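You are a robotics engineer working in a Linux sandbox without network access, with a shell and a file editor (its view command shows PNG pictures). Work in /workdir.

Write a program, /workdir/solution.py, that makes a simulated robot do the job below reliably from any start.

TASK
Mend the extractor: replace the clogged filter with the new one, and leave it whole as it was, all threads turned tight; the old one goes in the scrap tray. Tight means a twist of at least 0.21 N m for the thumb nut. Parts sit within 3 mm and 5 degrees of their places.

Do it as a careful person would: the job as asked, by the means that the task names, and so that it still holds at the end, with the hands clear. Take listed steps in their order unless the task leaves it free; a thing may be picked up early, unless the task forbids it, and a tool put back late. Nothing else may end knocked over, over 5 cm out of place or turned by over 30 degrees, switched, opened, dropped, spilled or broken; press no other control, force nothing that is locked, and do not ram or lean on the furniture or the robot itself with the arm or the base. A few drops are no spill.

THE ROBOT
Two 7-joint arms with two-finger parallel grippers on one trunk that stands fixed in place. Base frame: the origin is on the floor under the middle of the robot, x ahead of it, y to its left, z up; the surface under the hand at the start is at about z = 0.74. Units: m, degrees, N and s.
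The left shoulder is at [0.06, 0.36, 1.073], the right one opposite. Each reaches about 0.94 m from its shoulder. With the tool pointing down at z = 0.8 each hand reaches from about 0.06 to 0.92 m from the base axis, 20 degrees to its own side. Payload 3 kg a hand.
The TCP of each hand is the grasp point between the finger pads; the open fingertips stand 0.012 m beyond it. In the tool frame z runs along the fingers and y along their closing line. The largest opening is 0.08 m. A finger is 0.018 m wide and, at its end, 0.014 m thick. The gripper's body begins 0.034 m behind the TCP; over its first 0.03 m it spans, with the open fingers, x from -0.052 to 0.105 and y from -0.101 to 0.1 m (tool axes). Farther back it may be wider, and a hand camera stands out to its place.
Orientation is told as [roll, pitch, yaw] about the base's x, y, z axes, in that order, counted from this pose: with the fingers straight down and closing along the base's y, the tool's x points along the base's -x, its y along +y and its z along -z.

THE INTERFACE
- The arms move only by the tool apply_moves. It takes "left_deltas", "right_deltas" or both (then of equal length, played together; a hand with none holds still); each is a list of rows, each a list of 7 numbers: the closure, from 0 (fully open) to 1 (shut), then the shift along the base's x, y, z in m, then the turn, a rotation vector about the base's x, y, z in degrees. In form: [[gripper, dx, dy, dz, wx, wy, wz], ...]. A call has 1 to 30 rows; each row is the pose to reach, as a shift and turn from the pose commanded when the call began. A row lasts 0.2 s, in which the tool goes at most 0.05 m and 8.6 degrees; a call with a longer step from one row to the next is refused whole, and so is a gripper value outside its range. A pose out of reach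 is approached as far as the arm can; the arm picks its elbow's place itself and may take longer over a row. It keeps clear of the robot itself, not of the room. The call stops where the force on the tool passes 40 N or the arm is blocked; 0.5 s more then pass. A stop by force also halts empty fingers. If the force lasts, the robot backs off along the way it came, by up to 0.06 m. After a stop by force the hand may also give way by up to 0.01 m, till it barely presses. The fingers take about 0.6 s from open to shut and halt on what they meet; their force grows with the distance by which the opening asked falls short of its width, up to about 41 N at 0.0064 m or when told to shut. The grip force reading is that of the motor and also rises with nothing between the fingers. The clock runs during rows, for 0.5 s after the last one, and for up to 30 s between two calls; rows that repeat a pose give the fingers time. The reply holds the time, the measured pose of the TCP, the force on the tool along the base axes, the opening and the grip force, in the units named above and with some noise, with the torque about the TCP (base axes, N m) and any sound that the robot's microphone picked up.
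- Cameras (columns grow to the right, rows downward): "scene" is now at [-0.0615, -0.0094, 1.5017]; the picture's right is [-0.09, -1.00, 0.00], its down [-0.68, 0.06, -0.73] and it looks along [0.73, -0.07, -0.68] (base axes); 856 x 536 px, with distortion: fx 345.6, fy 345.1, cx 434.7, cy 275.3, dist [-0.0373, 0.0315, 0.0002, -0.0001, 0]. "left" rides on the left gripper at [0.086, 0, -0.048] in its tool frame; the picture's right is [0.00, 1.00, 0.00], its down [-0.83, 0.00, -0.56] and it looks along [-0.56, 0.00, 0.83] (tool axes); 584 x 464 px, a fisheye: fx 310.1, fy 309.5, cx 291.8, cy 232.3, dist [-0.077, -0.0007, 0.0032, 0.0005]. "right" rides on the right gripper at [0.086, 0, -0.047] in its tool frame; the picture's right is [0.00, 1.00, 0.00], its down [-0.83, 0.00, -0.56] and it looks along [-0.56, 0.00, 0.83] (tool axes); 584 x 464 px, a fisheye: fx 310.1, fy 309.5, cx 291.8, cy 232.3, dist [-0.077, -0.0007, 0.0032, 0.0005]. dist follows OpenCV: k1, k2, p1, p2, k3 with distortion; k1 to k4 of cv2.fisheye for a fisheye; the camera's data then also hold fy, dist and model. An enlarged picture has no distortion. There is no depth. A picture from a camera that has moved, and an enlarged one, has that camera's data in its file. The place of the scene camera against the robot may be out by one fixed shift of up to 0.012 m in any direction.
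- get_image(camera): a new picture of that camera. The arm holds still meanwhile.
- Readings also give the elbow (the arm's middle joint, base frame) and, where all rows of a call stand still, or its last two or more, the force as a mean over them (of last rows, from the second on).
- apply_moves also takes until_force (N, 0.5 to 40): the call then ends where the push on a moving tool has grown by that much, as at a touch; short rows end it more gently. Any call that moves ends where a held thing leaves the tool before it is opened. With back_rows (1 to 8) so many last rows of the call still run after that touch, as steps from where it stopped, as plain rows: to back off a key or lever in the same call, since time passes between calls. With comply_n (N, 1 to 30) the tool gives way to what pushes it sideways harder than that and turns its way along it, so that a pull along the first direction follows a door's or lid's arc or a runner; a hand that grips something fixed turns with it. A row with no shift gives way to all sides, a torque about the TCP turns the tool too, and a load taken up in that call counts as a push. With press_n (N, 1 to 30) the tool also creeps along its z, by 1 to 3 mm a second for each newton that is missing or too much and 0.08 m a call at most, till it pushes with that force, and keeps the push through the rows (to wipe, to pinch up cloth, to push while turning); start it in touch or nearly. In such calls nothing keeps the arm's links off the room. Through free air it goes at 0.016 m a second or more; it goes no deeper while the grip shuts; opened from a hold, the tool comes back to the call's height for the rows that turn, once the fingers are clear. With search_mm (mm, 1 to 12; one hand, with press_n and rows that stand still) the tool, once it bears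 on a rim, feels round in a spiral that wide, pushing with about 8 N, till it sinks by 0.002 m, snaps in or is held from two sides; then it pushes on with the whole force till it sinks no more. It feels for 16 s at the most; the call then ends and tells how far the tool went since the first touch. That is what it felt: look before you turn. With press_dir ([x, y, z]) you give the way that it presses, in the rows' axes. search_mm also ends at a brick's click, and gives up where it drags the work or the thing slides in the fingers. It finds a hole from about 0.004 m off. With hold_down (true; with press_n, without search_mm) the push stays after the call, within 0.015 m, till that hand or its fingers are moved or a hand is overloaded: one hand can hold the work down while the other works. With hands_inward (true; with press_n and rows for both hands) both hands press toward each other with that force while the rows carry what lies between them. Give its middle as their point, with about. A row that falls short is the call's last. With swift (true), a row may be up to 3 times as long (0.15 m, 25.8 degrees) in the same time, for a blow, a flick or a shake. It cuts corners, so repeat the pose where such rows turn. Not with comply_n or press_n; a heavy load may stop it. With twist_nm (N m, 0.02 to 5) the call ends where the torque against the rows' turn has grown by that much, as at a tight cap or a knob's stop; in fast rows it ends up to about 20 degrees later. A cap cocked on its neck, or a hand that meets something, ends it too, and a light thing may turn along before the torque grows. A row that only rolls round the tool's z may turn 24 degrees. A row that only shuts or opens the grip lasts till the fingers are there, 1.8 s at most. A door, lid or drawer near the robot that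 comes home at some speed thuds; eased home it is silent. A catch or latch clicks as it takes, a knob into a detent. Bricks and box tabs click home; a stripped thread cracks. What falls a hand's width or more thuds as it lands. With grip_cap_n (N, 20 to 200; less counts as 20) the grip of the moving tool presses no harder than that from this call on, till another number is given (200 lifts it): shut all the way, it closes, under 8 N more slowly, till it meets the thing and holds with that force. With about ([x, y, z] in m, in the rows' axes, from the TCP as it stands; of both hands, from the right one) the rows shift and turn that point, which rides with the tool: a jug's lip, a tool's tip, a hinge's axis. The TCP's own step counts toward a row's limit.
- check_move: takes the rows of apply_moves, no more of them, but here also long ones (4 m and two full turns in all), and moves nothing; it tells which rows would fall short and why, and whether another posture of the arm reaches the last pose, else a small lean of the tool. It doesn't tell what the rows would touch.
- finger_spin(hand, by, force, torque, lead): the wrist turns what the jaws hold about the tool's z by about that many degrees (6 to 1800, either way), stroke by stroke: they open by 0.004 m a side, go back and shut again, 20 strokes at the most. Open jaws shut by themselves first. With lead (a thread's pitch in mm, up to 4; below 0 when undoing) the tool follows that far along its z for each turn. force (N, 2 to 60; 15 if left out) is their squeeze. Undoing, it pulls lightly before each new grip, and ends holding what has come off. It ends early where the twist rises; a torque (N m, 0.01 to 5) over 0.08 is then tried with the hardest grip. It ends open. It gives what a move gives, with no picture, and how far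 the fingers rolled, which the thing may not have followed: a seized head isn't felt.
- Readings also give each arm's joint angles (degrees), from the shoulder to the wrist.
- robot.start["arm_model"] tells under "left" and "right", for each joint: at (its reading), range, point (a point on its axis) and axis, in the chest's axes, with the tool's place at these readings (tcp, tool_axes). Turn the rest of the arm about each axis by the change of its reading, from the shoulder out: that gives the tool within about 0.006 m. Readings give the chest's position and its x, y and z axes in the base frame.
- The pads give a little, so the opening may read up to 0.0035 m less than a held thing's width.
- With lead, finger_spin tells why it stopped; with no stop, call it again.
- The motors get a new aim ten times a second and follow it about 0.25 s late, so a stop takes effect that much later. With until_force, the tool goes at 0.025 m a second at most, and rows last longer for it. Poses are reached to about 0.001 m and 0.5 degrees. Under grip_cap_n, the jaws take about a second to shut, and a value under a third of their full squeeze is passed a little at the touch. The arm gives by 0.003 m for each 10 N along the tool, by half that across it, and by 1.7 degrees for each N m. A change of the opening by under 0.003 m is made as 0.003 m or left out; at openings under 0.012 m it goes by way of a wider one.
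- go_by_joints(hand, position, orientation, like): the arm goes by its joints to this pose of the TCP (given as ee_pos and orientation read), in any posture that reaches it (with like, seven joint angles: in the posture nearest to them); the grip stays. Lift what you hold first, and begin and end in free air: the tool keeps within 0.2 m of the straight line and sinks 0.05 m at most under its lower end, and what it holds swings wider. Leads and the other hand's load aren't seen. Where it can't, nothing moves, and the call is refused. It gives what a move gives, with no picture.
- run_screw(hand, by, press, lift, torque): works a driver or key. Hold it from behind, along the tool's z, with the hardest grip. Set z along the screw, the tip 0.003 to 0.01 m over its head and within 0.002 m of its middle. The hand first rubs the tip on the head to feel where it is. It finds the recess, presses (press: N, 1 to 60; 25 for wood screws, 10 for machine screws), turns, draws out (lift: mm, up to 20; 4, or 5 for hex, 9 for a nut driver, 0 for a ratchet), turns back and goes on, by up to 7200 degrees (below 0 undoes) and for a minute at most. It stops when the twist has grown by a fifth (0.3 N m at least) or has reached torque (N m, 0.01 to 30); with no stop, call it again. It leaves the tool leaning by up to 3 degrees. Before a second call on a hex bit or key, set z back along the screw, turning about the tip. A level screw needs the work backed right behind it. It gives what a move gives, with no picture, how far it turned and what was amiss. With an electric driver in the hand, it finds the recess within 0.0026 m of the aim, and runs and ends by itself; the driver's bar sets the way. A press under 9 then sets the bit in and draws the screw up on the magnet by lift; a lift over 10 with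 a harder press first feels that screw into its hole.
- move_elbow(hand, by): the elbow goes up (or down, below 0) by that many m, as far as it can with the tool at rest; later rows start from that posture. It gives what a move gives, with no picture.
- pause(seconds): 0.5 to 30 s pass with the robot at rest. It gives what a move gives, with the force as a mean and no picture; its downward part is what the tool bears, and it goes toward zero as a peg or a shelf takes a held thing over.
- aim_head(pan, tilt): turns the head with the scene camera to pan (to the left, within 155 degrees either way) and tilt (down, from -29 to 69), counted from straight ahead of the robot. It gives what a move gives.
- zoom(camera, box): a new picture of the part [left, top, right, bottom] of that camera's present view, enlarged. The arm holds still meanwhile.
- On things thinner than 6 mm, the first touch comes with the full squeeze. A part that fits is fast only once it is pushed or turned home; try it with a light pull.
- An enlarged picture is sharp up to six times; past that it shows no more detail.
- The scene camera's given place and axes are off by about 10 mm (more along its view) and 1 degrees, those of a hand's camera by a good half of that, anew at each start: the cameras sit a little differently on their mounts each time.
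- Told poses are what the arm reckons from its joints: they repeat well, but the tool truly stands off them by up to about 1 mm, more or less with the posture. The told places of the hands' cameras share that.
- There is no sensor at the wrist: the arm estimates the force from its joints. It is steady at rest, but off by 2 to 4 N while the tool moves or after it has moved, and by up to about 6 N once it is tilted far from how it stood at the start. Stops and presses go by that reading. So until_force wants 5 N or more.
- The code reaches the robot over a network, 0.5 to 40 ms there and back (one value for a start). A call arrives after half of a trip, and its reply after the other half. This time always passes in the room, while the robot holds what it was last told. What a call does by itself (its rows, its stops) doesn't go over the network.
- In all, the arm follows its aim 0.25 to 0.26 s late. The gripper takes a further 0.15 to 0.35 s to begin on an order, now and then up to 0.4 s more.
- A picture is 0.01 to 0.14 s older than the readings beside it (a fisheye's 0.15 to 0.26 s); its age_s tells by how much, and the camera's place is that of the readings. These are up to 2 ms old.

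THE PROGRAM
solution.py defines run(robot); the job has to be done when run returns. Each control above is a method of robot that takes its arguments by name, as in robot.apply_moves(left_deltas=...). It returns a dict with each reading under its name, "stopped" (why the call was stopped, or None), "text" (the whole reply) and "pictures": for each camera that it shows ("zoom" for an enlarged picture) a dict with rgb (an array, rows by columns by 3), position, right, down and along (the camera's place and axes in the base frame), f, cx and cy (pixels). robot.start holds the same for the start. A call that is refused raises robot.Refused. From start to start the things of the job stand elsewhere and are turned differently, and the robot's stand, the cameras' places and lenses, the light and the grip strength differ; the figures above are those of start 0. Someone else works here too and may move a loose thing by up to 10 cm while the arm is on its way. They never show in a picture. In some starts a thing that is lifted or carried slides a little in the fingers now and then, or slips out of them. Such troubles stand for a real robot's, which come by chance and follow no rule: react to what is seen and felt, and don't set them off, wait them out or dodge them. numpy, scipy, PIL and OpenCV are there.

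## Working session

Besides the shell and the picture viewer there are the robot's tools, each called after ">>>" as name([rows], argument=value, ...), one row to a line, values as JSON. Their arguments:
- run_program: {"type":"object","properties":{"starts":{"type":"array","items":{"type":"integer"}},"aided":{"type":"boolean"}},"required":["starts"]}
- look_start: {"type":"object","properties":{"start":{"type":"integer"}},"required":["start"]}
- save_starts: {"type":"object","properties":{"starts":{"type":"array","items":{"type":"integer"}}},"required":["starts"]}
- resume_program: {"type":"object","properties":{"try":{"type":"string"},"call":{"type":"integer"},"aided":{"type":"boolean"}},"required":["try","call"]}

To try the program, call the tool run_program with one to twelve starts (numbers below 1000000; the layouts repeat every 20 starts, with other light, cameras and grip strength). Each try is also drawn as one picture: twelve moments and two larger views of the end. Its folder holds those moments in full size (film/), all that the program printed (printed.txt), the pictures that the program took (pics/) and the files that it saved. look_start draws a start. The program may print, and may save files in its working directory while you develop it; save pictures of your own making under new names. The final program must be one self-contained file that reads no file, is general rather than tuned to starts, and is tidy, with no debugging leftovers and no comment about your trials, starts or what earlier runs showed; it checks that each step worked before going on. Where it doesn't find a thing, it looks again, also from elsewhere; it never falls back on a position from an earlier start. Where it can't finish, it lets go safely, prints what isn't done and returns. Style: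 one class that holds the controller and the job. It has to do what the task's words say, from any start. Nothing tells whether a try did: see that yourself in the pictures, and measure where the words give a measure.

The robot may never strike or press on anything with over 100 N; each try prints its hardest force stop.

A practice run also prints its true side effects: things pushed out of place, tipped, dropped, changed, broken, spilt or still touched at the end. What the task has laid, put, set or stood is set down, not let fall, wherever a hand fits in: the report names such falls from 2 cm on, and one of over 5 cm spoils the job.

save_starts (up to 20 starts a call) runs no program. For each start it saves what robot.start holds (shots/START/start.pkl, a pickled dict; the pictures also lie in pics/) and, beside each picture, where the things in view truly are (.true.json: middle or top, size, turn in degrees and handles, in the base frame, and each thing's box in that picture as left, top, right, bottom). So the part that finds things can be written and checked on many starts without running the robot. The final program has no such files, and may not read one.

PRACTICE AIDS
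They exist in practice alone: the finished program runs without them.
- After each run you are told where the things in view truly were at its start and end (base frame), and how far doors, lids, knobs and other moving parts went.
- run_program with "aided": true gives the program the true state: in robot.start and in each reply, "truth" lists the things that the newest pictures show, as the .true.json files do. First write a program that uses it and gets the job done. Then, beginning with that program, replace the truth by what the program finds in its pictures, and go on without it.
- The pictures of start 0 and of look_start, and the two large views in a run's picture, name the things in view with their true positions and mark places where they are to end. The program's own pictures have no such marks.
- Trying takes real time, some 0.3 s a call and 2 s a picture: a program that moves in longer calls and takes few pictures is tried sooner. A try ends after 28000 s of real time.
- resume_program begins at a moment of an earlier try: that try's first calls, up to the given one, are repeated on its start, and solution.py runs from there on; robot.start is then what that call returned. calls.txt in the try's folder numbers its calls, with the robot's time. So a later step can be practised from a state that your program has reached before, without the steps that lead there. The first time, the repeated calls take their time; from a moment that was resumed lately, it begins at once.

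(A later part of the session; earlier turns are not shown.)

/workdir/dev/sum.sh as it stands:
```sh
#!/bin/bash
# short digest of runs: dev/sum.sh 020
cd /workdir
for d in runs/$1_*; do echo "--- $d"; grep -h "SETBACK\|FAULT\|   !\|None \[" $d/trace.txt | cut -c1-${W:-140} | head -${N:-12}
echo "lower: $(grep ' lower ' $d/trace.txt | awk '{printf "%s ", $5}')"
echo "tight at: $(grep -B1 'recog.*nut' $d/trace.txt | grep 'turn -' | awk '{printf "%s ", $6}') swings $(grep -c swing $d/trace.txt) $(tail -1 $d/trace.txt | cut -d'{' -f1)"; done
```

```bash
cd /workdir && dev/sum.sh 021
```

```text
--- runs/021_start207
 160  242.2 l    ! heard: thud
 160  242.2 l FAULT drop first nut [485.9 -26.6 831.6 y-76.2 t0.3]
 160  242.2 l SETBACK RuntimeError: the first nut slipped out of the fingers
 383  546.3 l FAULT drop cover [534.6 23.4 898.6 y-114.6 t0.1]
 383  546.3 l SETBACK RuntimeError: the cover slipped out of the fingers
 477  659.0 r FAULT drop old filter [639.5 -165.9 804.6 y-111.2 t0.2]
 477  659.0 r SETBACK RuntimeError: the old filter slipped out of the fingers
 631  830.4 l FAULT drop new filter [556.5 181.2 894.2 y3.6 t0.1]
 631  830.4 l SETBACK RuntimeError: the new filter slipped out of the fingers
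 694  907.9 l SETBACK RuntimeError: the new filter has moved
 785 1028.2 l    ! stopped in row 12 (left hand): the force on the tool passed its limit at 40 N (the readings are from after the stop); the
 786 1028.2 l SETBACK RuntimeError: stopped in row 12 (left hand): the force on the tool passed its limit at 40 N (the readings are from aft
lower: -0.7 0.2 0.2 -2.6 -0.1 
tight at:  swings 23 1718 2178.8 r end cpu 131 elbow 0.469 
--- runs/021_start208
 296  449.6 l FAULT drop second nut [518.1 -81.2 818.1 y-46.6 t0.1]
 296  449.6 l SETBACK RuntimeError: the second nut slipped out of the fingers
 436  604.5 l FAULT drop cover [439.2 114.1 790.3 y-89.1 t0.3]
 436  604.5 l SETBACK RuntimeError: the cover slipped out of the fingers
 533  717.4 r    ! heard: thud
 533  717.4 r FAULT drop old filter [621.2 -92.2 821.7 y-81.3 t0.4]
 533  717.4 r SETBACK RuntimeError: the old filter slipped out of the fingers
 635  830.3 l FAULT drop new filter [607.6 154.1 784.1 y146.0 t0.3]
 635  830.3 l SETBACK RuntimeError: the new filter slipped out of the fingers
 741  948.0 l FAULT drop cover [427.7 120.4 790.6 y-89.9 t0.3]
 741  948.0 l SETBACK RuntimeError: the cover slipped out of the fingers
 854 1068.8 l FAULT drop first nut [552.2 42.7 847.4 y-48.3 t0.4]
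lower: 0.3 -0.8 -2.5 0.2 -0.9 1.9 0.5 -1.1 -1.7 3.9 4.7 4.0 0.5 0.5 
tight at: 36 42  swings 7 1396 1762.8 r end cpu 42 elbow 0.366 
--- runs/021_start209
 355  501.9 r FAULT drop cover [568.7 -208.4 897.8 y-91.8 t0.2]
 355  501.9 r SETBACK RuntimeError: the cover slipped out of the fingers
 357  503.5 r    ! heard: thud
 651  819.8 r FAULT drop first nut [531.9 13.6 828.4 y110.0 t0.3]
 651  819.8 r SETBACK RuntimeError: the first nut slipped out of the fingers
 755  931.9 r SETBACK RuntimeError: the hand cannot get at the part
 778  954.0 r SETBACK RuntimeError: the hand cannot get at the part
 801  976.2 r SETBACK RuntimeError: the hand cannot get at the part
 824  998.3 r SETBACK RuntimeError: the hand cannot get at the part
 847 1020.4 r SETBACK RuntimeError: the hand cannot get at the part
 871 1043.5 r SETBACK RuntimeError: the hand cannot get at the part
 873 1045.2 r SETBACK RuntimeError: the hand cannot get at the part
lower: 0.2 1.0 0.4 0.0 -1.6 -0.2 0.5 0.8 -0.0 0.7 2.1 0.0 0.5 -0.7 -0.4 
tight at:  swings 20 2096 2436.4 l end cpu 95 elbow 0.4512 
--- runs/021_start210
 161  244.2 l FAULT drop first nut [570.9 -5.6 864.6 y-37.9 t0.2]
 161  244.2 l SETBACK RuntimeError: the first nut slipped out of the fingers
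 383  559.0 l FAULT drop cover [470.4 -107.7 790.8 y119.7 t0.1]
 383  559.0 l SETBACK RuntimeError: the cover slipped out of the fingers
 488  684.6 r FAULT drop old filter [619.8 -160.3 802.3 y115.5 t0.4]
 488  684.6 r SETBACK RuntimeError: the old filter slipped out of the fingers
 660  872.7 l FAULT drop cover [502.2 59.9 898.4 y119.5 t0.1]
 660  872.7 l SETBACK RuntimeError: the cover slipped out of the fingers
 661  873.8 l    ! heard: thud
 736  988.3 l SETBACK RuntimeError: the hand cannot get at the part
 753 1010.1 l SETBACK RuntimeError: the hand cannot get at the part
 769 1030.9 l SETBACK RuntimeError: the hand cannot get at the part
lower: 2.6 0.0 0.3 -0.5 -1.5 
tight at:  swings 11  959 1234.9 l end cpu 40 elbow 0.436 
```

```bash
cd /workdir; ls; wc -l src/*.py; cat src/a_geom.py src/b_parts.py
```

```text
dev
lay.py
mont.py
pics
runs
shots
solution.py
src
start0
  179 src/a_geom.py
   69 src/b_parts.py
  118 src/c_vision.py
   98 src/d_search.py
   69 src/e_arm.py
  756 src/f_job.py
 1289 total
"""Replace the clogged filter of a fume extractor with a two-armed robot.

Every part has a small solid model. The models are fitted to the edges in the pictures to tell
where things are, and the same solids keep grasps and paths clear. Poses are 4 x 4 matrices in the
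base frame; a part's origin is the middle of its underside. Units: m, degrees, N and s.
"""
from collections import namedtuple
from contextlib import suppress
from functools import lru_cache
from itertools import product
from types import SimpleNamespace

import cv2
import numpy as np
from numpy.linalg import inv, norm
from scipy import ndimage
from scipy.spatial.transform import Rotation

TABLE = 0.74
TRAVEL = TABLE + 0.19   # at this height an empty hand passes over everything of the job
SIDES = {"left": 1, "right": -1}
SHOULDERS = {hand: np.array([0.06, 0.36 * side, 1.073]) for hand, side in SIDES.items()}
POSTURE = [0, -20, 0, 135, 0, 60, 0]    # joint angles with the elbow over the line from shoulder to hand
SIGHT = 0.84            # so far from its shoulder a hand still gets a good look at a thing
WIDEST = 0.08           # the gripper's largest opening
MOUNT_PLAY = (0.005, 0.005, 0.006, 0.6, 0.6, 0.6)   # how far a hand's camera may sit off its told place


# ---------------------------------------------------------------------------------------- geometry

def frame(position=(0, 0, 0), yaw=0.0, pitch=0.0, roll=0.0):
    pose = np.eye(4)
    pose[:3, :3] = Rotation.from_euler("xyz", [roll, pitch, yaw], degrees=True).as_matrix()
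    pose[:3, 3] = position
    return pose


def moved(pose, shift=(0, 0, 0), turn=(0, 0, 0)):
    """The pose shifted, and turned about its own origin by a rotation vector, in base axes."""
    result = pose.copy()
    result[:3, :3] = Rotation.from_rotvec(turn, degrees=True).as_matrix() @ pose[:3, :3]
    result[:3, 3] += shift
    return result


def raised(pose, height):
    return moved(pose, (0, 0, height))


def at_height(pose, z):
    return raised(pose, z - pose[2, 3])


def standing(pose):
    return frame((*pose[:2, 3], TABLE), heading(pose[:3, 0]))


def offset(start, end):
    """The shift and the rotation vector that lead from one pose to another."""
    turn = Rotation.from_matrix(end[:3, :3] @ start[:3, :3].T).as_rotvec(degrees=True)
    return end[:3, 3] - start[:3, 3], turn


def placed(pose, points):
    return np.asarray(points) @ pose[:3, :3].T + pose[:3, 3]


def unit(vectors):
    return vectors / np.maximum(norm(vectors, axis=-1, keepdims=True), 1e-12)


def wrapped(angle, period=360.0):
    return (angle + period / 2) % period - period / 2


def heading(vector):
    return np.degrees(np.arctan2(vector[1], vector[0]))


def tilt(pose):
    """The angle between the pose's z axis and straight up."""
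    return np.degrees(np.arccos(np.clip(pose[2, 2], -1, 1)))


# ------------------------------------------------------------------------------------ solid models

Piece = namedtuple("Piece", "edges solids")


def circle(radius, corners=24, x=0.0):
    angles = np.arange(corners) * 2 * np.pi / corners
    return np.c_[x + radius * np.cos(angles), radius * np.sin(angles)]


def rectangle(length, width, x=0.0, y=0.0):
    return np.array([[1, 1], [-1, 1], [-1, -1], [1, -1]]) * [length / 2, width / 2] + [x, y]


def rounded(length, width, radius):
    corners = circle(radius)[1::2]
    return corners + np.sign(corners) * ([length / 2, width / 2] - corners.max(axis=0))


def edge(start, end, side_a, side_b, sharp, spacing):
    """Samples of an edge as rows of: point, direction, the normals of its two faces, sharpness."""
    count = max(1, round(norm(end - start) / spacing))
    return [np.r_[start + (end - start) * (i + 0.5) / count, unit(end - start), side_a, side_b, sharp]
            for i in range(count)]


def prism(outline, bottom, top, spacing=0.005, sharp=True):
    """A convex upright prism. Edges that are not sharp show only as part of its silhouette."""
    up = np.array([0.0, 0.0, 1.0])
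    low, high = (np.c_[outline, np.full(len(outline), z)] for z in (bottom, top))
    sides = unit(np.cross(np.roll(low, -1, axis=0) - low, up))
    edges = []
    for i in range(len(outline)):
        edges += edge(low[i - 1], low[i], sides[i - 1], -up, sharp, spacing)
        edges += edge(high[i - 1], high[i], sides[i - 1], up, sharp, spacing)
        edges += edge(low[i], high[i], sides[i - 1], sides[i], False, spacing)
    planes = np.vstack([np.c_[sides, -np.sum(sides * low, axis=1)], [0, 0, 1, -top], [0, 0, -1, bottom]])
    return Piece(edges, [planes])


def marking(outline, height, facing=1.0):
    """An outline on a level face, such as the mouth of a hole."""
    corners, normal = np.c_[outline, np.full(len(outline), height)], [0, 0, facing]
    edges = [row for i in range(len(corners))
             for row in edge(corners[i - 1], corners[i], normal, normal, True, 0.005)]
    return Piece(edges, [])


def model(*pieces, **traits):
    edges = np.array([row for piece in pieces for row in piece.edges])
    points = edges[:, :3]
    middle = (points.min(axis=0) + points.max(axis=0)) / 2
    return SimpleNamespace(points=points, directions=edges[:, 3:6], side_a=edges[:, 6:9], side_b=edges[:, 9:12],
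                           sharp=edges[:, 12] > 0, middle=middle, size=np.ptp(points, axis=0),
                           radius=norm(points - middle, axis=1).max(),
                           solids=[solid for piece in pieces for solid in piece.solids], **traits)


def solids_at(shape, pose):
    back = inv(pose)
    return [planes @ back for planes in shape.solids]


def distance_to(solids, points):
    """How far each point is at least from the nearest solid; negative inside."""
    result = np.full(points.shape[:-1], np.inf)
    for planes in solids:
        result = np.minimum(result, (points @ planes[:, :3].T + planes[:, 3]).max(axis=-1))
    return result


def clearance(shape, pose, obstacles):
    """The gap, up to 0.02 m, between a shape and the table or the obstacles: pairs of shape and pose."""
    gap = min(0.02, placed(pose, shape.points)[:, 2].min() - TABLE)
    for other, place in obstacles:
        between = inv(place) @ pose
        for body, points in ((other, placed(between, shape.points)), (shape, placed(inv(between), other.points))):
            near = np.all(abs(points - body.middle) < body.size / 2 + 0.02, axis=1)
            if near.any():
                gap = min(gap, distance_to(body.solids, points[near]).min())
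    return gap


def hidden(points, eye, solids):
    """Whether a solid stands between each point and the eye."""
    result = np.zeros(len(points), bool)
    for planes in solids:
        depth = points @ planes[:, :3].T + planes[:, 3] + 0.0003
        rate = (eye - points) @ planes[:, :3].T + 1e-12
        crossing = -depth / rate
        enters = np.where(rate < 0, crossing, 0.0).max(axis=1, initial=0.003)
        leaves = np.where(rate > 0, crossing, 1.0).min(axis=1, initial=1.0)
        result |= enters < leaves
    return result

# --------------------------------------------------------------------------------------- the parts

def tint(rgb, hue):
    """How clearly each pixel has a strong colour of this hue, from 0 to 1."""
    hues, saturation, value = cv2.split(cv2.cvtColor(rgb / 255, cv2.COLOR_RGB2HSV))
    return (np.clip(2.5 - abs(wrapped(hues - hue)) / 7, 0, 1) * np.clip((saturation - 0.4) / 0.25, 0, 1)
            * np.clip((value - 0.15) / 0.15, 0, 1))


def darkness(rgb):
    """How much darker each pixel is than the table, from 0 to 1."""
    value = rgb.max(axis=2) + 1
    return np.clip(np.log(np.percentile(value, 75) / value), 0, 1).astype(np.float32)


def turns(count, flip=None):
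    """The turns about the z axis in so many steps; with flip, also upside down about that height."""
    spins = [frame(yaw=360 * i / count) for i in range(count)]
    return spins + ([] if flip is None else [frame((0, 0, 2 * flip), roll=180) @ spin for spin in spins])


STUDS = {"first nut": -0.055, "second nut": 0.055}
KNOB, PLATE = circle(0.014, 12), rectangle(0.136, 0.058)

# The coarse search goes by hull and colour, and cannot tell the lookalikes of a pose apart. The twins of a
# pose are the same to every eye. The fingers close on the grip along its y axis, to that width.
NUT = model(prism(KNOB, 0.005, 0.015, 0.0025), prism(circle(0.006, 16), 0, 0.005, 0.0025),
            marking(circle(0.0032, 12), 0.015), marking(circle(0.0032, 12), 0, -1),
            hull=model(prism(KNOB, 0.005, 0.015)), colour=darkness, lookalikes=turns(1, 0.01), twins=turns(12),
            grip=frame((0, 0, 0.01), 15), width=0.0265)
COVER = model(prism(PLATE, 0, 0.005), prism(rectangle(0.047, 0.0135), 0.005, 0.023, 0.003, sharp=False),
              hull=model(prism(PLATE, 0, 0.005, 0.014)), colour=lambda rgb: tint(rgb, 45),
              lookalikes=turns(1, 0.0025), twins=turns(2), grip=frame((0, 0, 0.0145)), width=0.013)
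FILTER = model(prism(circle(0.028, 36), 0, 0.002), prism(circle(0.028, 36), 0.058, 0.06),
               prism(circle(0.0269, 36), 0.002, 0.058, 0.003, sharp=False),
               marking(circle(0.0146), 0.06), marking(circle(0.0146), 0, -1),
               hull=model(prism(circle(0.028, 16), 0, 0.06, 0.013)), colour=darkness, lookalikes=turns(1),
               twins=turns(24, 0.03), grip=frame((0, 0, 0.043)), width=0.055)
BODY = model(prism(rectangle(0.151, 0.106), 0.001, 0.047, 0.015, sharp=False),
             prism(circle(0.0317, 36), 0.048, 0.0535),
             *[prism(circle(0.006, 16, x), 0.048, 0.108, 0.004) for x in STUDS.values()],
             *[prism(circle(0.003, 16, x), 0.108, 0.1225, 0.001, sharp=False) for x in STUDS.values()],
             hull=model(prism(circle(0.0317, 16), 0.048, 0.0535, 0.01)), colour=darkness,
             lookalikes=turns(24)[:12], twins=turns(2))
WALLS = model(*[prism(rectangle(0.125, 0.003, y=y), 0.003, 0.0295) for y in (-0.058, 0.058)],
              *[prism(rectangle(0.003, 0.105, x=x), 0.003, 0.0295) for x in (-0.068, 0.068)])
TRAY = model(Piece(prism(rounded(0.1395, 0.1196, 0.008), 0.003, 0.0296, sharp=False).edges, WALLS.solids),
             hull=model(prism(rectangle(0.139, 0.119), 0, 0.03, 0.02)), colour=lambda rgb: tint(rgb, 0),
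             lookalikes=turns(4)[:2], twins=turns(2))
SHAPES = {"extractor": BODY, "scrap tray": TRAY, "cover": COVER, "old filter": FILTER, "new filter": FILTER,
          **dict.fromkeys(STUDS, NUT)}

# Where the parts sit in the whole extractor.
ASSEMBLY = {"extractor": frame(), "old filter": frame((0, 0, 0.048)), "cover": frame((0, 0, 0.108)),
            **{nut: frame((x, 0, 0.113)) for nut, x in STUDS.items()}}

# Where each part is to be put on its holder, how deep it slides in, and how far off it may be set and may sit.
Seat = namedtuple("Seat", "holder pose depth play tolerance")
SEATS = {"old filter": Seat("scrap tray", frame((0, 0, 0.004)), 0.002, 0.008, 0.05),
         "new filter": Seat("extractor", ASSEMBLY["old filter"], 0.0055, 0.002, 0.003),
         "cover": Seat("extractor", ASSEMBLY["cover"], 0.016, 0.002, 0.003),
         **{nut: Seat("extractor", raised(ASSEMBLY[nut], 0.006), 0.005, 0.0013, 0.003) for nut in STUDS}}

LEAD = 0.001 / 360      # of the studs, for each degree
THREAD = 6 * 360        # from the first bite of a nut to the cover
BEARING = 0.004         # so far below a nut the hand aims, to press on it with about 10 N
TIGHT = 0.21            # the least twist that the nuts need
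```

```bash
cd /workdir; cat src/f_job.py | head -420
```

```text
# ------------------------------------------------------------------------------------------ the job

CELL = 0.005
SPOTS = np.dstack(np.broadcast_arrays(*np.ogrid[0.25:1.1:CELL, -0.65:0.65:CELL], TABLE))
ANYHOW = (0.01, 0.01, 0.01, 12, 12, 12)         # how far a fit may stray in each shift and turn
LEVEL = (0.01, 0.01, 0.01, 0, 0, 8)
STANDING = (0.01, 0.01, 0, 0, 0, 8)
IN_FINGERS = (0.005, 0.0005, 0.005, 0.5, 10, 0.5)
ROUGH = (0.008, 0.006, 0.004, 0.003)            # windows for a fit from a poor start


class ExtractorRepair:
    """Controls the robot and does the job. One hand works at a time while the other rests.

    A step that does not work out raises RuntimeError; it is then tried again from a new look.
    """

    def __init__(self, robot):
        self.robot = robot
        self.readings = dict(robot.start)
        self.lenses = robot.start["pictures"]
        self.cameras = {hand: inv(self.measured(hand)) @ told_pose(self.lenses[hand]) for hand in SIDES}
        self.mounts = {camera: np.eye(4) for camera in self.lenses}
        self.rng = np.random.default_rng(0)
        self.hand = "left"
        self.aim = self.tool                        # the pose last commanded
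        self.opening = WIDEST
        self.held = None                            # the grasp on the part in the fingers
        self.room = None                            # how far the bare table reaches around each of the SPOTS
        self.poses = {}                             # where each thing was last seen
        self.lost = set()                           # the things that are no longer there
        self.parked, self.seated = set(), set()
        self.threaded = dict.fromkeys(STUDS, THREAD)    # how far each nut is turned onto its stud
        self.tight = set()

    # ---- the steps of the job

    def run(self):
        for _ in range(3):
            try:
                self.repair()
                break
            except RuntimeError as trouble:
                print(f"Setback: {trouble}.")
                self.let_go()
        with suppress(RuntimeError):
            self.rest()
        undone = [f"the {name} is not in its place" for name in SEATS if name not in self.seated]
        undone += [f"the {nut} is not tightened" for nut in STUDS if nut not in self.tight]
        print("Not done: " + "; ".join(undone) + "." if undone else "The filter is replaced.")

    def repair(self):
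        """Do what is still undone."""
        if self.room is None:
            self.survey()
        if "cover" not in self.seated or any(self.is_trapped(nut) for nut in STUDS):
            self.open_up()
        self.bring("old filter", to_seat=True)
        for nut in STUDS:
            if nut not in self.seated:
                self.bring(nut)
        for name in ("new filter", "cover"):
            self.bring(name, to_seat=True)
        for nut in STUDS:
            self.bring(nut, to_seat=True)
        for nut in reversed(STUDS):
            if nut not in self.tight:
                self.retry(self.screw_on, nut)
        self.use_hand_for(self.poses["old filter"][:3, 3])
        for name in ("scrap tray", "old filter"):
            self.locate(name)
        if not self.is_seated("old filter"):
            self.seated.discard("old filter")
            self.bring("old filter", to_seat=True)

    def open_up(self):
        for nut in STUDS:
            if self.threaded[nut] is not None:
                self.retry(self.unscrew, nut)
            try:
                self.bring(nut)
            except RuntimeError:
                if not self.is_trapped(nut):
                    raise
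        self.bring("cover")

    def is_trapped(self, nut):
        """Whether a loose nut may lie under the cover."""
        return self.threaded[nut] is None and nut not in self.parked and (
            nut in self.lost or self.poses[nut][2, 3] < self.poses["cover"][2, 3] - 0.01)

    def retry(self, step, *arguments, tries=3):
        for attempt in range(1, tries + 1):
            try:
                return step(*arguments)
            except RuntimeError as trouble:
                self.let_go()
                if attempt == tries:
                    raise
                print(f"Trying again: {trouble}.")

    def let_go(self):
        """Set down whatever is held, and take the hand clear."""
        with suppress(RuntimeError):
            if self.held:
                self.put(*self.choose([self.held], to_seat=False)[1:])
        with suppress(RuntimeError):
            if self.held:
                self.move(at_height(self.aim, TABLE + 0.015), step=0.01, until_force=7)
        self.held = None
        with suppress(RuntimeError):
            self.set_fingers(self.reading("gripper_width") + 0.01)
            self.move(aloft(self.aim))

    # ---- moving the hand

    def reading(self, name):
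        return self.readings[f"{self.hand}_{name}"]

    def measured(self, hand):
        return frame(self.readings[f"{hand}_ee_pos"], *self.readings[f"{hand}_orientation"][::-1]) @ DOWN

    @property
    def tool(self):
        return self.measured(self.hand)

    def call(self, control, **arguments):
        """Use a control of the robot, keep its readings, and notice if the held part has slipped out."""
        try:
            reply = control(**arguments)
        except self.robot.Refused as refusal:
            raise RuntimeError(f"a call was refused ({refusal})") from refusal
        self.readings.update(reply)
        if reply["stopped"]:
            self.aim = self.tool
        return reply

    def check_grip(self, stopped=None):
        if self.held and (self.reading("gripper_width") < 0.003 or "left the tool" in (stopped or "")):
            name = self.held.name
            self.poses[name], self.held = self.tool @ self.held.pose, None
            self.lost.add(name)
            raise RuntimeError(f"the {name} slipped out of the fingers")

    def play(self, poses, openings=None, **options):
        """Run the hand through the poses, a row for each. Returns why it stopped, if it did."""
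        openings = openings or [self.opening] * len(poses)
        for first in range(0, len(poses), 30):
            batch = slice(first, first + 30)
            rows = as_rows(self.aim, poses[batch], openings[batch])
            self.aim, self.opening = poses[batch][-1], openings[batch][-1]
            stopped = self.call(self.robot.apply_moves, **{f"{self.hand}_deltas": rows}, **options)["stopped"]
            self.check_grip(stopped)
            shift, turn = offset(self.aim, self.tool)
            if stopped or norm(shift) > 0.012 or norm(turn) > 5:
                self.aim = self.tool
                return (stopped or "the hand fell short").split(";")[0]
        return None

    def move(self, *goals, step=0.04, turn=8.0, **options):
        legs = zip((self.aim, *goals), goals)
        stopped = self.play([pose for leg in legs for pose in glide(self.hand, *leg, step, turn)], **options)
        if stopped:
            raise RuntimeError(stopped)

    def set_fingers(self, opening):
        self.play([self.aim], [min(opening, WIDEST)])

    def settle(self):
        for _ in range(6):
            before = self.tool
            self.check_grip(self.call(self.robot.pause, seconds=0.5)["stopped"])
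            shift, turn = offset(before, self.tool)
            if norm(shift) < 0.00025 and norm(turn) < 0.2:
                break
        self.aim = self.tool

    def move_exactly(self, goal):
        for _ in range(4):
            self.move(goal, step=0.008)
            self.settle()
            shift, turn = offset(self.tool, goal)
            if norm(shift[:2]) < 0.0003 and abs(shift[2]) < 0.0006 and norm(turn) < 0.35:
                break

    def swing(self, goal):
        """Take the empty hand high up and on to the goal by the joints, into a posture with the elbow upright."""
        self.move(at_height(self.aim, max(self.aim[2, 3], TRAVEL + 0.07)))
        self.call(self.robot.go_by_joints, hand=self.hand, position=goal[:3, 3].tolist(),
                  orientation=[0, 0, float(wrapped(yaw_of(self.hand, goal)))], like=POSTURE)
        self.aim = self.tool

    def travel(self, goal, opening=WIDEST):
        """Take the empty hand up, over everything and down to the goal."""
        if self.aim[2, 3] < TRAVEL - 0.005:
            self.move(aloft(self.aim))
        if abs(self.reading("joint angles")[2]) > 65:
            self.swing(tool_pose((0.55, 0.25 * SIDES[self.hand], TRAVEL + 0.1)))
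        self.opening = opening
        self.move(aloft(goal), aloft(goal), goal)

    def rest(self):
        goal = tool_pose((0.3, 0.38 * SIDES[self.hand], 1.12))
        if norm(offset(self.aim, goal)[0]) > 0.01:
            self.swing(goal)

    def use(self, hand):
        if hand != self.hand:
            self.rest()
            self.hand = hand
            self.aim = self.tool

    def use_hand_for(self, point, goal=None):
        """Take the hand that reaches a point, and best a goal too."""
        def strain(hand):
            there, onward = stretch(hand, point), stretch(hand, point if goal is None else goal)
            return 10 * max(there - 0.785, 0) + max(there, onward, 0.72) - 0.02 * (hand == self.hand)
        self.use(min(SIDES, key=strain))

    # ---- looking

    def obstacles(self, but):
        return [(SHAPES[name], pose) for name, pose in self.poses.items()
                if name != but and name not in self.lost and not (self.held and name == self.held.name)]

    def solids(self, but):
        return [solid for shape, pose in self.obstacles(but) for solid in solids_at(shape, pose)]

    def zoom(self, camera, middle, half, blockers=()):
        middle = np.clip(middle, half, np.array(self.lenses[camera]["rgb"].shape[1::-1]) - half)
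        box = np.rint(np.r_[middle - half, middle + half]).astype(int).tolist()
        picture = self.call(self.robot.zoom, camera=camera, box=box)["pictures"]["zoom"]
        return make_view(picture, self.mounts[camera], blockers)

    def look(self, point, radius):
        """The hand's view of what lies within a radius of a point."""
        lens, camera = self.lenses[self.hand], self.tool @ self.cameras[self.hand] @ self.mounts[self.hand]
        blockers = solids_at(hand_model(round(self.reading("gripper_width"), 3)).seen, self.tool)
        half = np.clip(lens["f"] * radius / norm(point - camera[:3, 3]), 40, 180)
        return self.zoom(self.hand, project(lens, camera, point), half, blockers)

    def look_from(self, point, radius, yaw, height=TRAVEL):
        """Look at a point from above, as near as the arm reaches; yaw counts from the arm's own direction."""
        shoulder = SHOULDERS[self.hand]
        place = shoulder[:2] + unit((point - shoulder)[:2]) * np.clip(stretch(self.hand, point) - 0.01, 0.33, 0.75)
        self.travel(tool_pose((*place, height), heading(point - shoulder) + yaw * SIDES[self.hand]))
        self.settle()
        return self.look(point, radius)

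    def look_around(self, point, radius, yaws, height=TRAVEL):
        now = (yaw_of(self.hand, self.aim) - heading(point - SHOULDERS[self.hand])) * SIDES[self.hand]
        return [self.look_from(point, radius, yaw, height) for yaw in sorted(yaws, reverse=bool(now > np.mean(yaws)))]

    def overviews(self):
        """Views of the table from the head with the arms out of the way: ahead, then to each side."""
        for pan in (0, 25, -25):
            self.rest()
            self.call(self.robot.aim_head, pan=pan, tilt=46)
            self.call(self.robot.pause, seconds=1)
            yield self.zoom("scene", (self.lenses["scene"]["cx"], self.lenses["scene"]["cy"]), 225)

    def fits(self, name, views, starts, freedom, **options):
        """The fits of a thing from these starts that could be it, best first."""
        shape, solids = SHAPES[name], self.solids(name)
        fits = [fit_edges(views, shape, start, freedom, solids, **options) for start in starts]
        fits = [fit for fit in fits if fit.support > 0.45 and fit.edges > 20
                and (name not in SEATS or distance_to(solids, placed(fit.pose, shape.hull.middle)) > -0.001)
                and (shape is BODY or colour_share(views, shape, fit.pose, solids) > 0.5)]
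        return sorted(fits, key=lambda fit: -fit.evidence)

    def candidates(self, name, views, **options):
        solids = self.solids(name) if name in SEATS else []

        def allowed(points):
            seen = np.any([~hidden(points, view.pose[:3, 3], solids + view.blockers) for view in views], axis=0)
            on_table = np.all((points[:, :2] > SPOTS[0, 0, :2]) & (points[:, :2] < SPOTS[-1, -1, :2]), axis=1)
            return seen & on_table & (points[:, 2] > TABLE) & (distance_to(solids, points) > -0.001)
        return search(views, SHAPES[name], allowed, self.rng, **options)

    def spot(self, name, view, height=0.0):
        """Where a thing that stands upright at about this height is in one view, if it is there."""
        fits = self.fits(name, [view], self.candidates(name, [view], heights=(height,)), LEVEL, windows=ROUGH)
        return fits[0].pose if fits else None

    def recognise(self, name, views, guess=None):
        """The pose of a thing in two views, if it is there. A loose part may lie any way up."""
        shape, loose = SHAPES[name], name in SEATS

        def best(starts):
            starts = [(start if loose else standing(start)) @ alike for start in starts for alike in shape.lookalikes]
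            return self.fits(name, views, starts, ANYHOW if loose else STANDING)[:1]
        fits = best([] if guess is None else [guess])
        if not fits or fits[0].support < (0.7 if loose else 0.55):
            anyhow = dict(rests=(0, 0, 30, 60, 90, 90, 120, 150, 180), heights=np.arange(-0.04, 0.13, 0.004).clip(0))
            fits += best(self.candidates(name, views, **(anyhow if loose else {})))
        if not fits:
            return None
        pose, freedom = max(fits, key=lambda fit: fit.evidence).pose, ANYHOW
        askew = np.degrees(np.cross(pose[:3, 2], [0, 0, np.sign(pose[2, 2])]))
        if norm(askew) < 3:
            pose, freedom = moved(pose, turn=askew), LEVEL if loose else STANDING
        fits = [fit_edges(views, shape, moved(pose, (*aside, 0)), freedom, self.solids(name), (0.0015, 0.001, 0.001))
                for aside in [(0, 0), *circle(0.002, 5)]]
        pose = max(fits, key=lambda fit: fit.evidence).pose
        return at_height(pose, TABLE) if tilt(pose) < 1 and abs(pose[2, 3] - TABLE) < 0.0025 else pose

    def recognise_covered(self, name, views, guess):
        """The extractor's pose by the cover, which hides most of it, and then by what shows of itself."""
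        cover = self.recognise("cover", views, guess @ ASSEMBLY["cover"])
        if cover is None or abs(cover[2, 3] - self.seat_of("cover")[2, 3]) > 0.004:
            return self.recognise(name, views, guess)
        return fit_edges(views, BODY, standing(cover), STANDING, self.solids(name), (0.002, 0.0015, 0.001, 0.001)).pose

    def riders(self, name):
        """The parts that lie on or in the extractor or the tray, with their poses in its frame."""
        poses = {part: inv(self.poses[name]) @ self.poses[part] for part in SEATS if part not in self.lost}
        return {part: pose for part, pose in poses.items()
                if name not in SEATS and np.all(abs(pose[:2, 3]) < SHAPES[name].size[:2] / 2)}

    def guesses(self, name, riders):
        """Places to look for a thing: where it was, under what it bears, around there, and what the head sees."""
        last = self.poses[name]
        if name not in self.lost:
            yield last, (-45, 45)
        for part in set(riders) & {"old filter", "new filter"}:
            with suppress(RuntimeError):
                self.locate(part)
            yield self.poses[part] @ inv(riders[part]), (-45, 45)
        point = np.r_[last[:2, 3], TABLE + 0.03]
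        for yaws in ((-45, 45), (-130, -50), (20, 100)):
            self.use_hand_for(point)
            pose = self.recognise(name, self.look_around(point, 0.2, yaws, TRAVEL + 0.08))
            if pose is not None:
                yield pose, yaws
        for view in self.overviews():
            rests = (0, 90, 180) if name in SEATS else (0,)
            for pose in self.candidates(name, [view], rests=rests, count=4)[::2]:
                yield pose, (-45, 45)

    def locate(self, name):
        """Measure a thing from two sides with the hand's camera, till it lies where the camera is aimed."""
        shape, last, riders = SHAPES[name], self.poses[name], self.riders(name)
        recognise = self.recognise_covered if "cover" in riders and self.is_seated("cover") else self.recognise

        def assume(pose):
            pose = min((pose @ twin for twin in shape.twins), key=lambda twin: norm(offset(last, twin)[1]))
            self.poses.update({name: pose, **{part: pose @ local for part, local in riders.items()}})
        for guess, yaws in self.guesses(name, riders):
            for _ in range(3):
                middle = placed(guess, shape.middle)
                if stretch(self.hand, middle) > SIGHT:
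                    self.use_hand_for(middle)
                guess = recognise(name, self.look_around(middle, 0.7 * shape.radius + 0.03, yaws), guess)
                if guess is None:
                    break
                assume(guess)
                if norm(placed(guess, shape.middle) - middle) < 0.012:
                    self.lost.discard(name)
                    return
            assume(last)
        self.lost.add(name)
        raise RuntimeError(f"the {name} is not to be found")

    def confirm(self, name, tolerance):
        """Make sure by one more look that nobody has moved a thing. Returns its pose by that look."""
        shape, pose = SHAPES[name], self.poses[name]
        self.settle()
        view = self.look(placed(pose, shape.middle), 0.7 * shape.radius + 0.03)
        if self.held:
            view.blockers += solids_at(SHAPES[self.held.name], self.tool @ self.held.pose)
        fit = fit_edges([view], shape, pose, STANDING, self.solids(name), (0.003, 0.002, 0.001))
        if fit.edges <= 20:
            return pose
        if fit.support < 0.3 or norm(offset(pose, fit.pose)[0]) > tolerance:
            raise RuntimeError(f"the {name} has moved")
        return fit.pose

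    def survey(self):
        """Find the things of the job and the bare table, and learn how the cameras truly sit."""
        self.use("right")
        for view in self.overviews():
            self.poses = {}
            cover = self.spot("cover", view, ASSEMBLY["cover"][2, 3])
            if cover is None:
                continue
            self.assemble(cover)
            others = {name: self.spot(name, view) for name in ("scrap tray", "new filter")}
            if all(pose is not None for pose in others.values()):
                break
        else:
            raise RuntimeError("the extractor, the new filter and the scrap tray are not all in sight")
        for hand in sorted(SIDES, key=lambda hand: -stretch(hand, self.poses["first nut"][:3, 3])):
            self.use(hand)
            self.calibrate()
        eye, true = view.pose[:3, 3], self.poses["cover"][:3, 3]
        turn = np.degrees(np.cross(unit(cover[:3, 3] - eye), unit(true - eye)))
        view.pose = moved(view.pose, turn=turn)
        self.mounts["scene"] = inv(view.told) @ view.pose
        for name, rough in others.items():
            pose = self.spot(name, view)
            self.poses[name] = rough if pose is None else pose
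        self.room = bare_table(view, SPOTS, CELL)

    def assemble(self, cover):
        self.poses.update({name: cover @ inv(ASSEMBLY["cover"]) @ pose for name, pose in ASSEMBLY.items()})

    def calibrate(self):
        """Fit the mount of the hand's camera, so that the cover shows at one place from all sides."""
        height = ASSEMBLY["cover"][2, 3]
        view = self.look_from(self.poses["cover"][:3, 3], 0.11, 20, TRAVEL + 0.06)
        self.poses = {}
        cover = self.spot("cover", view, height)
        if cover is None:
            raise RuntimeError("the hand does not see the cover")
        views = []
        for yaw, lift in ((20, 0.06), (65, 0), (-5, 0), (-45, 0.06), (-85, 0)):
            views.append(self.look_from(cover[:3, 3], 0.09, yaw, TRAVEL + lift))
            for windows in (ROUGH, (0.003, 0.002, 0.0015, 0.001, 0.001)):
                self.assemble(cover)
                fit = fit_edges(views, COVER, at_height(cover, TABLE + height), (0.02, 0.02, 0.0002, 0.001, 0.001, 5),
```

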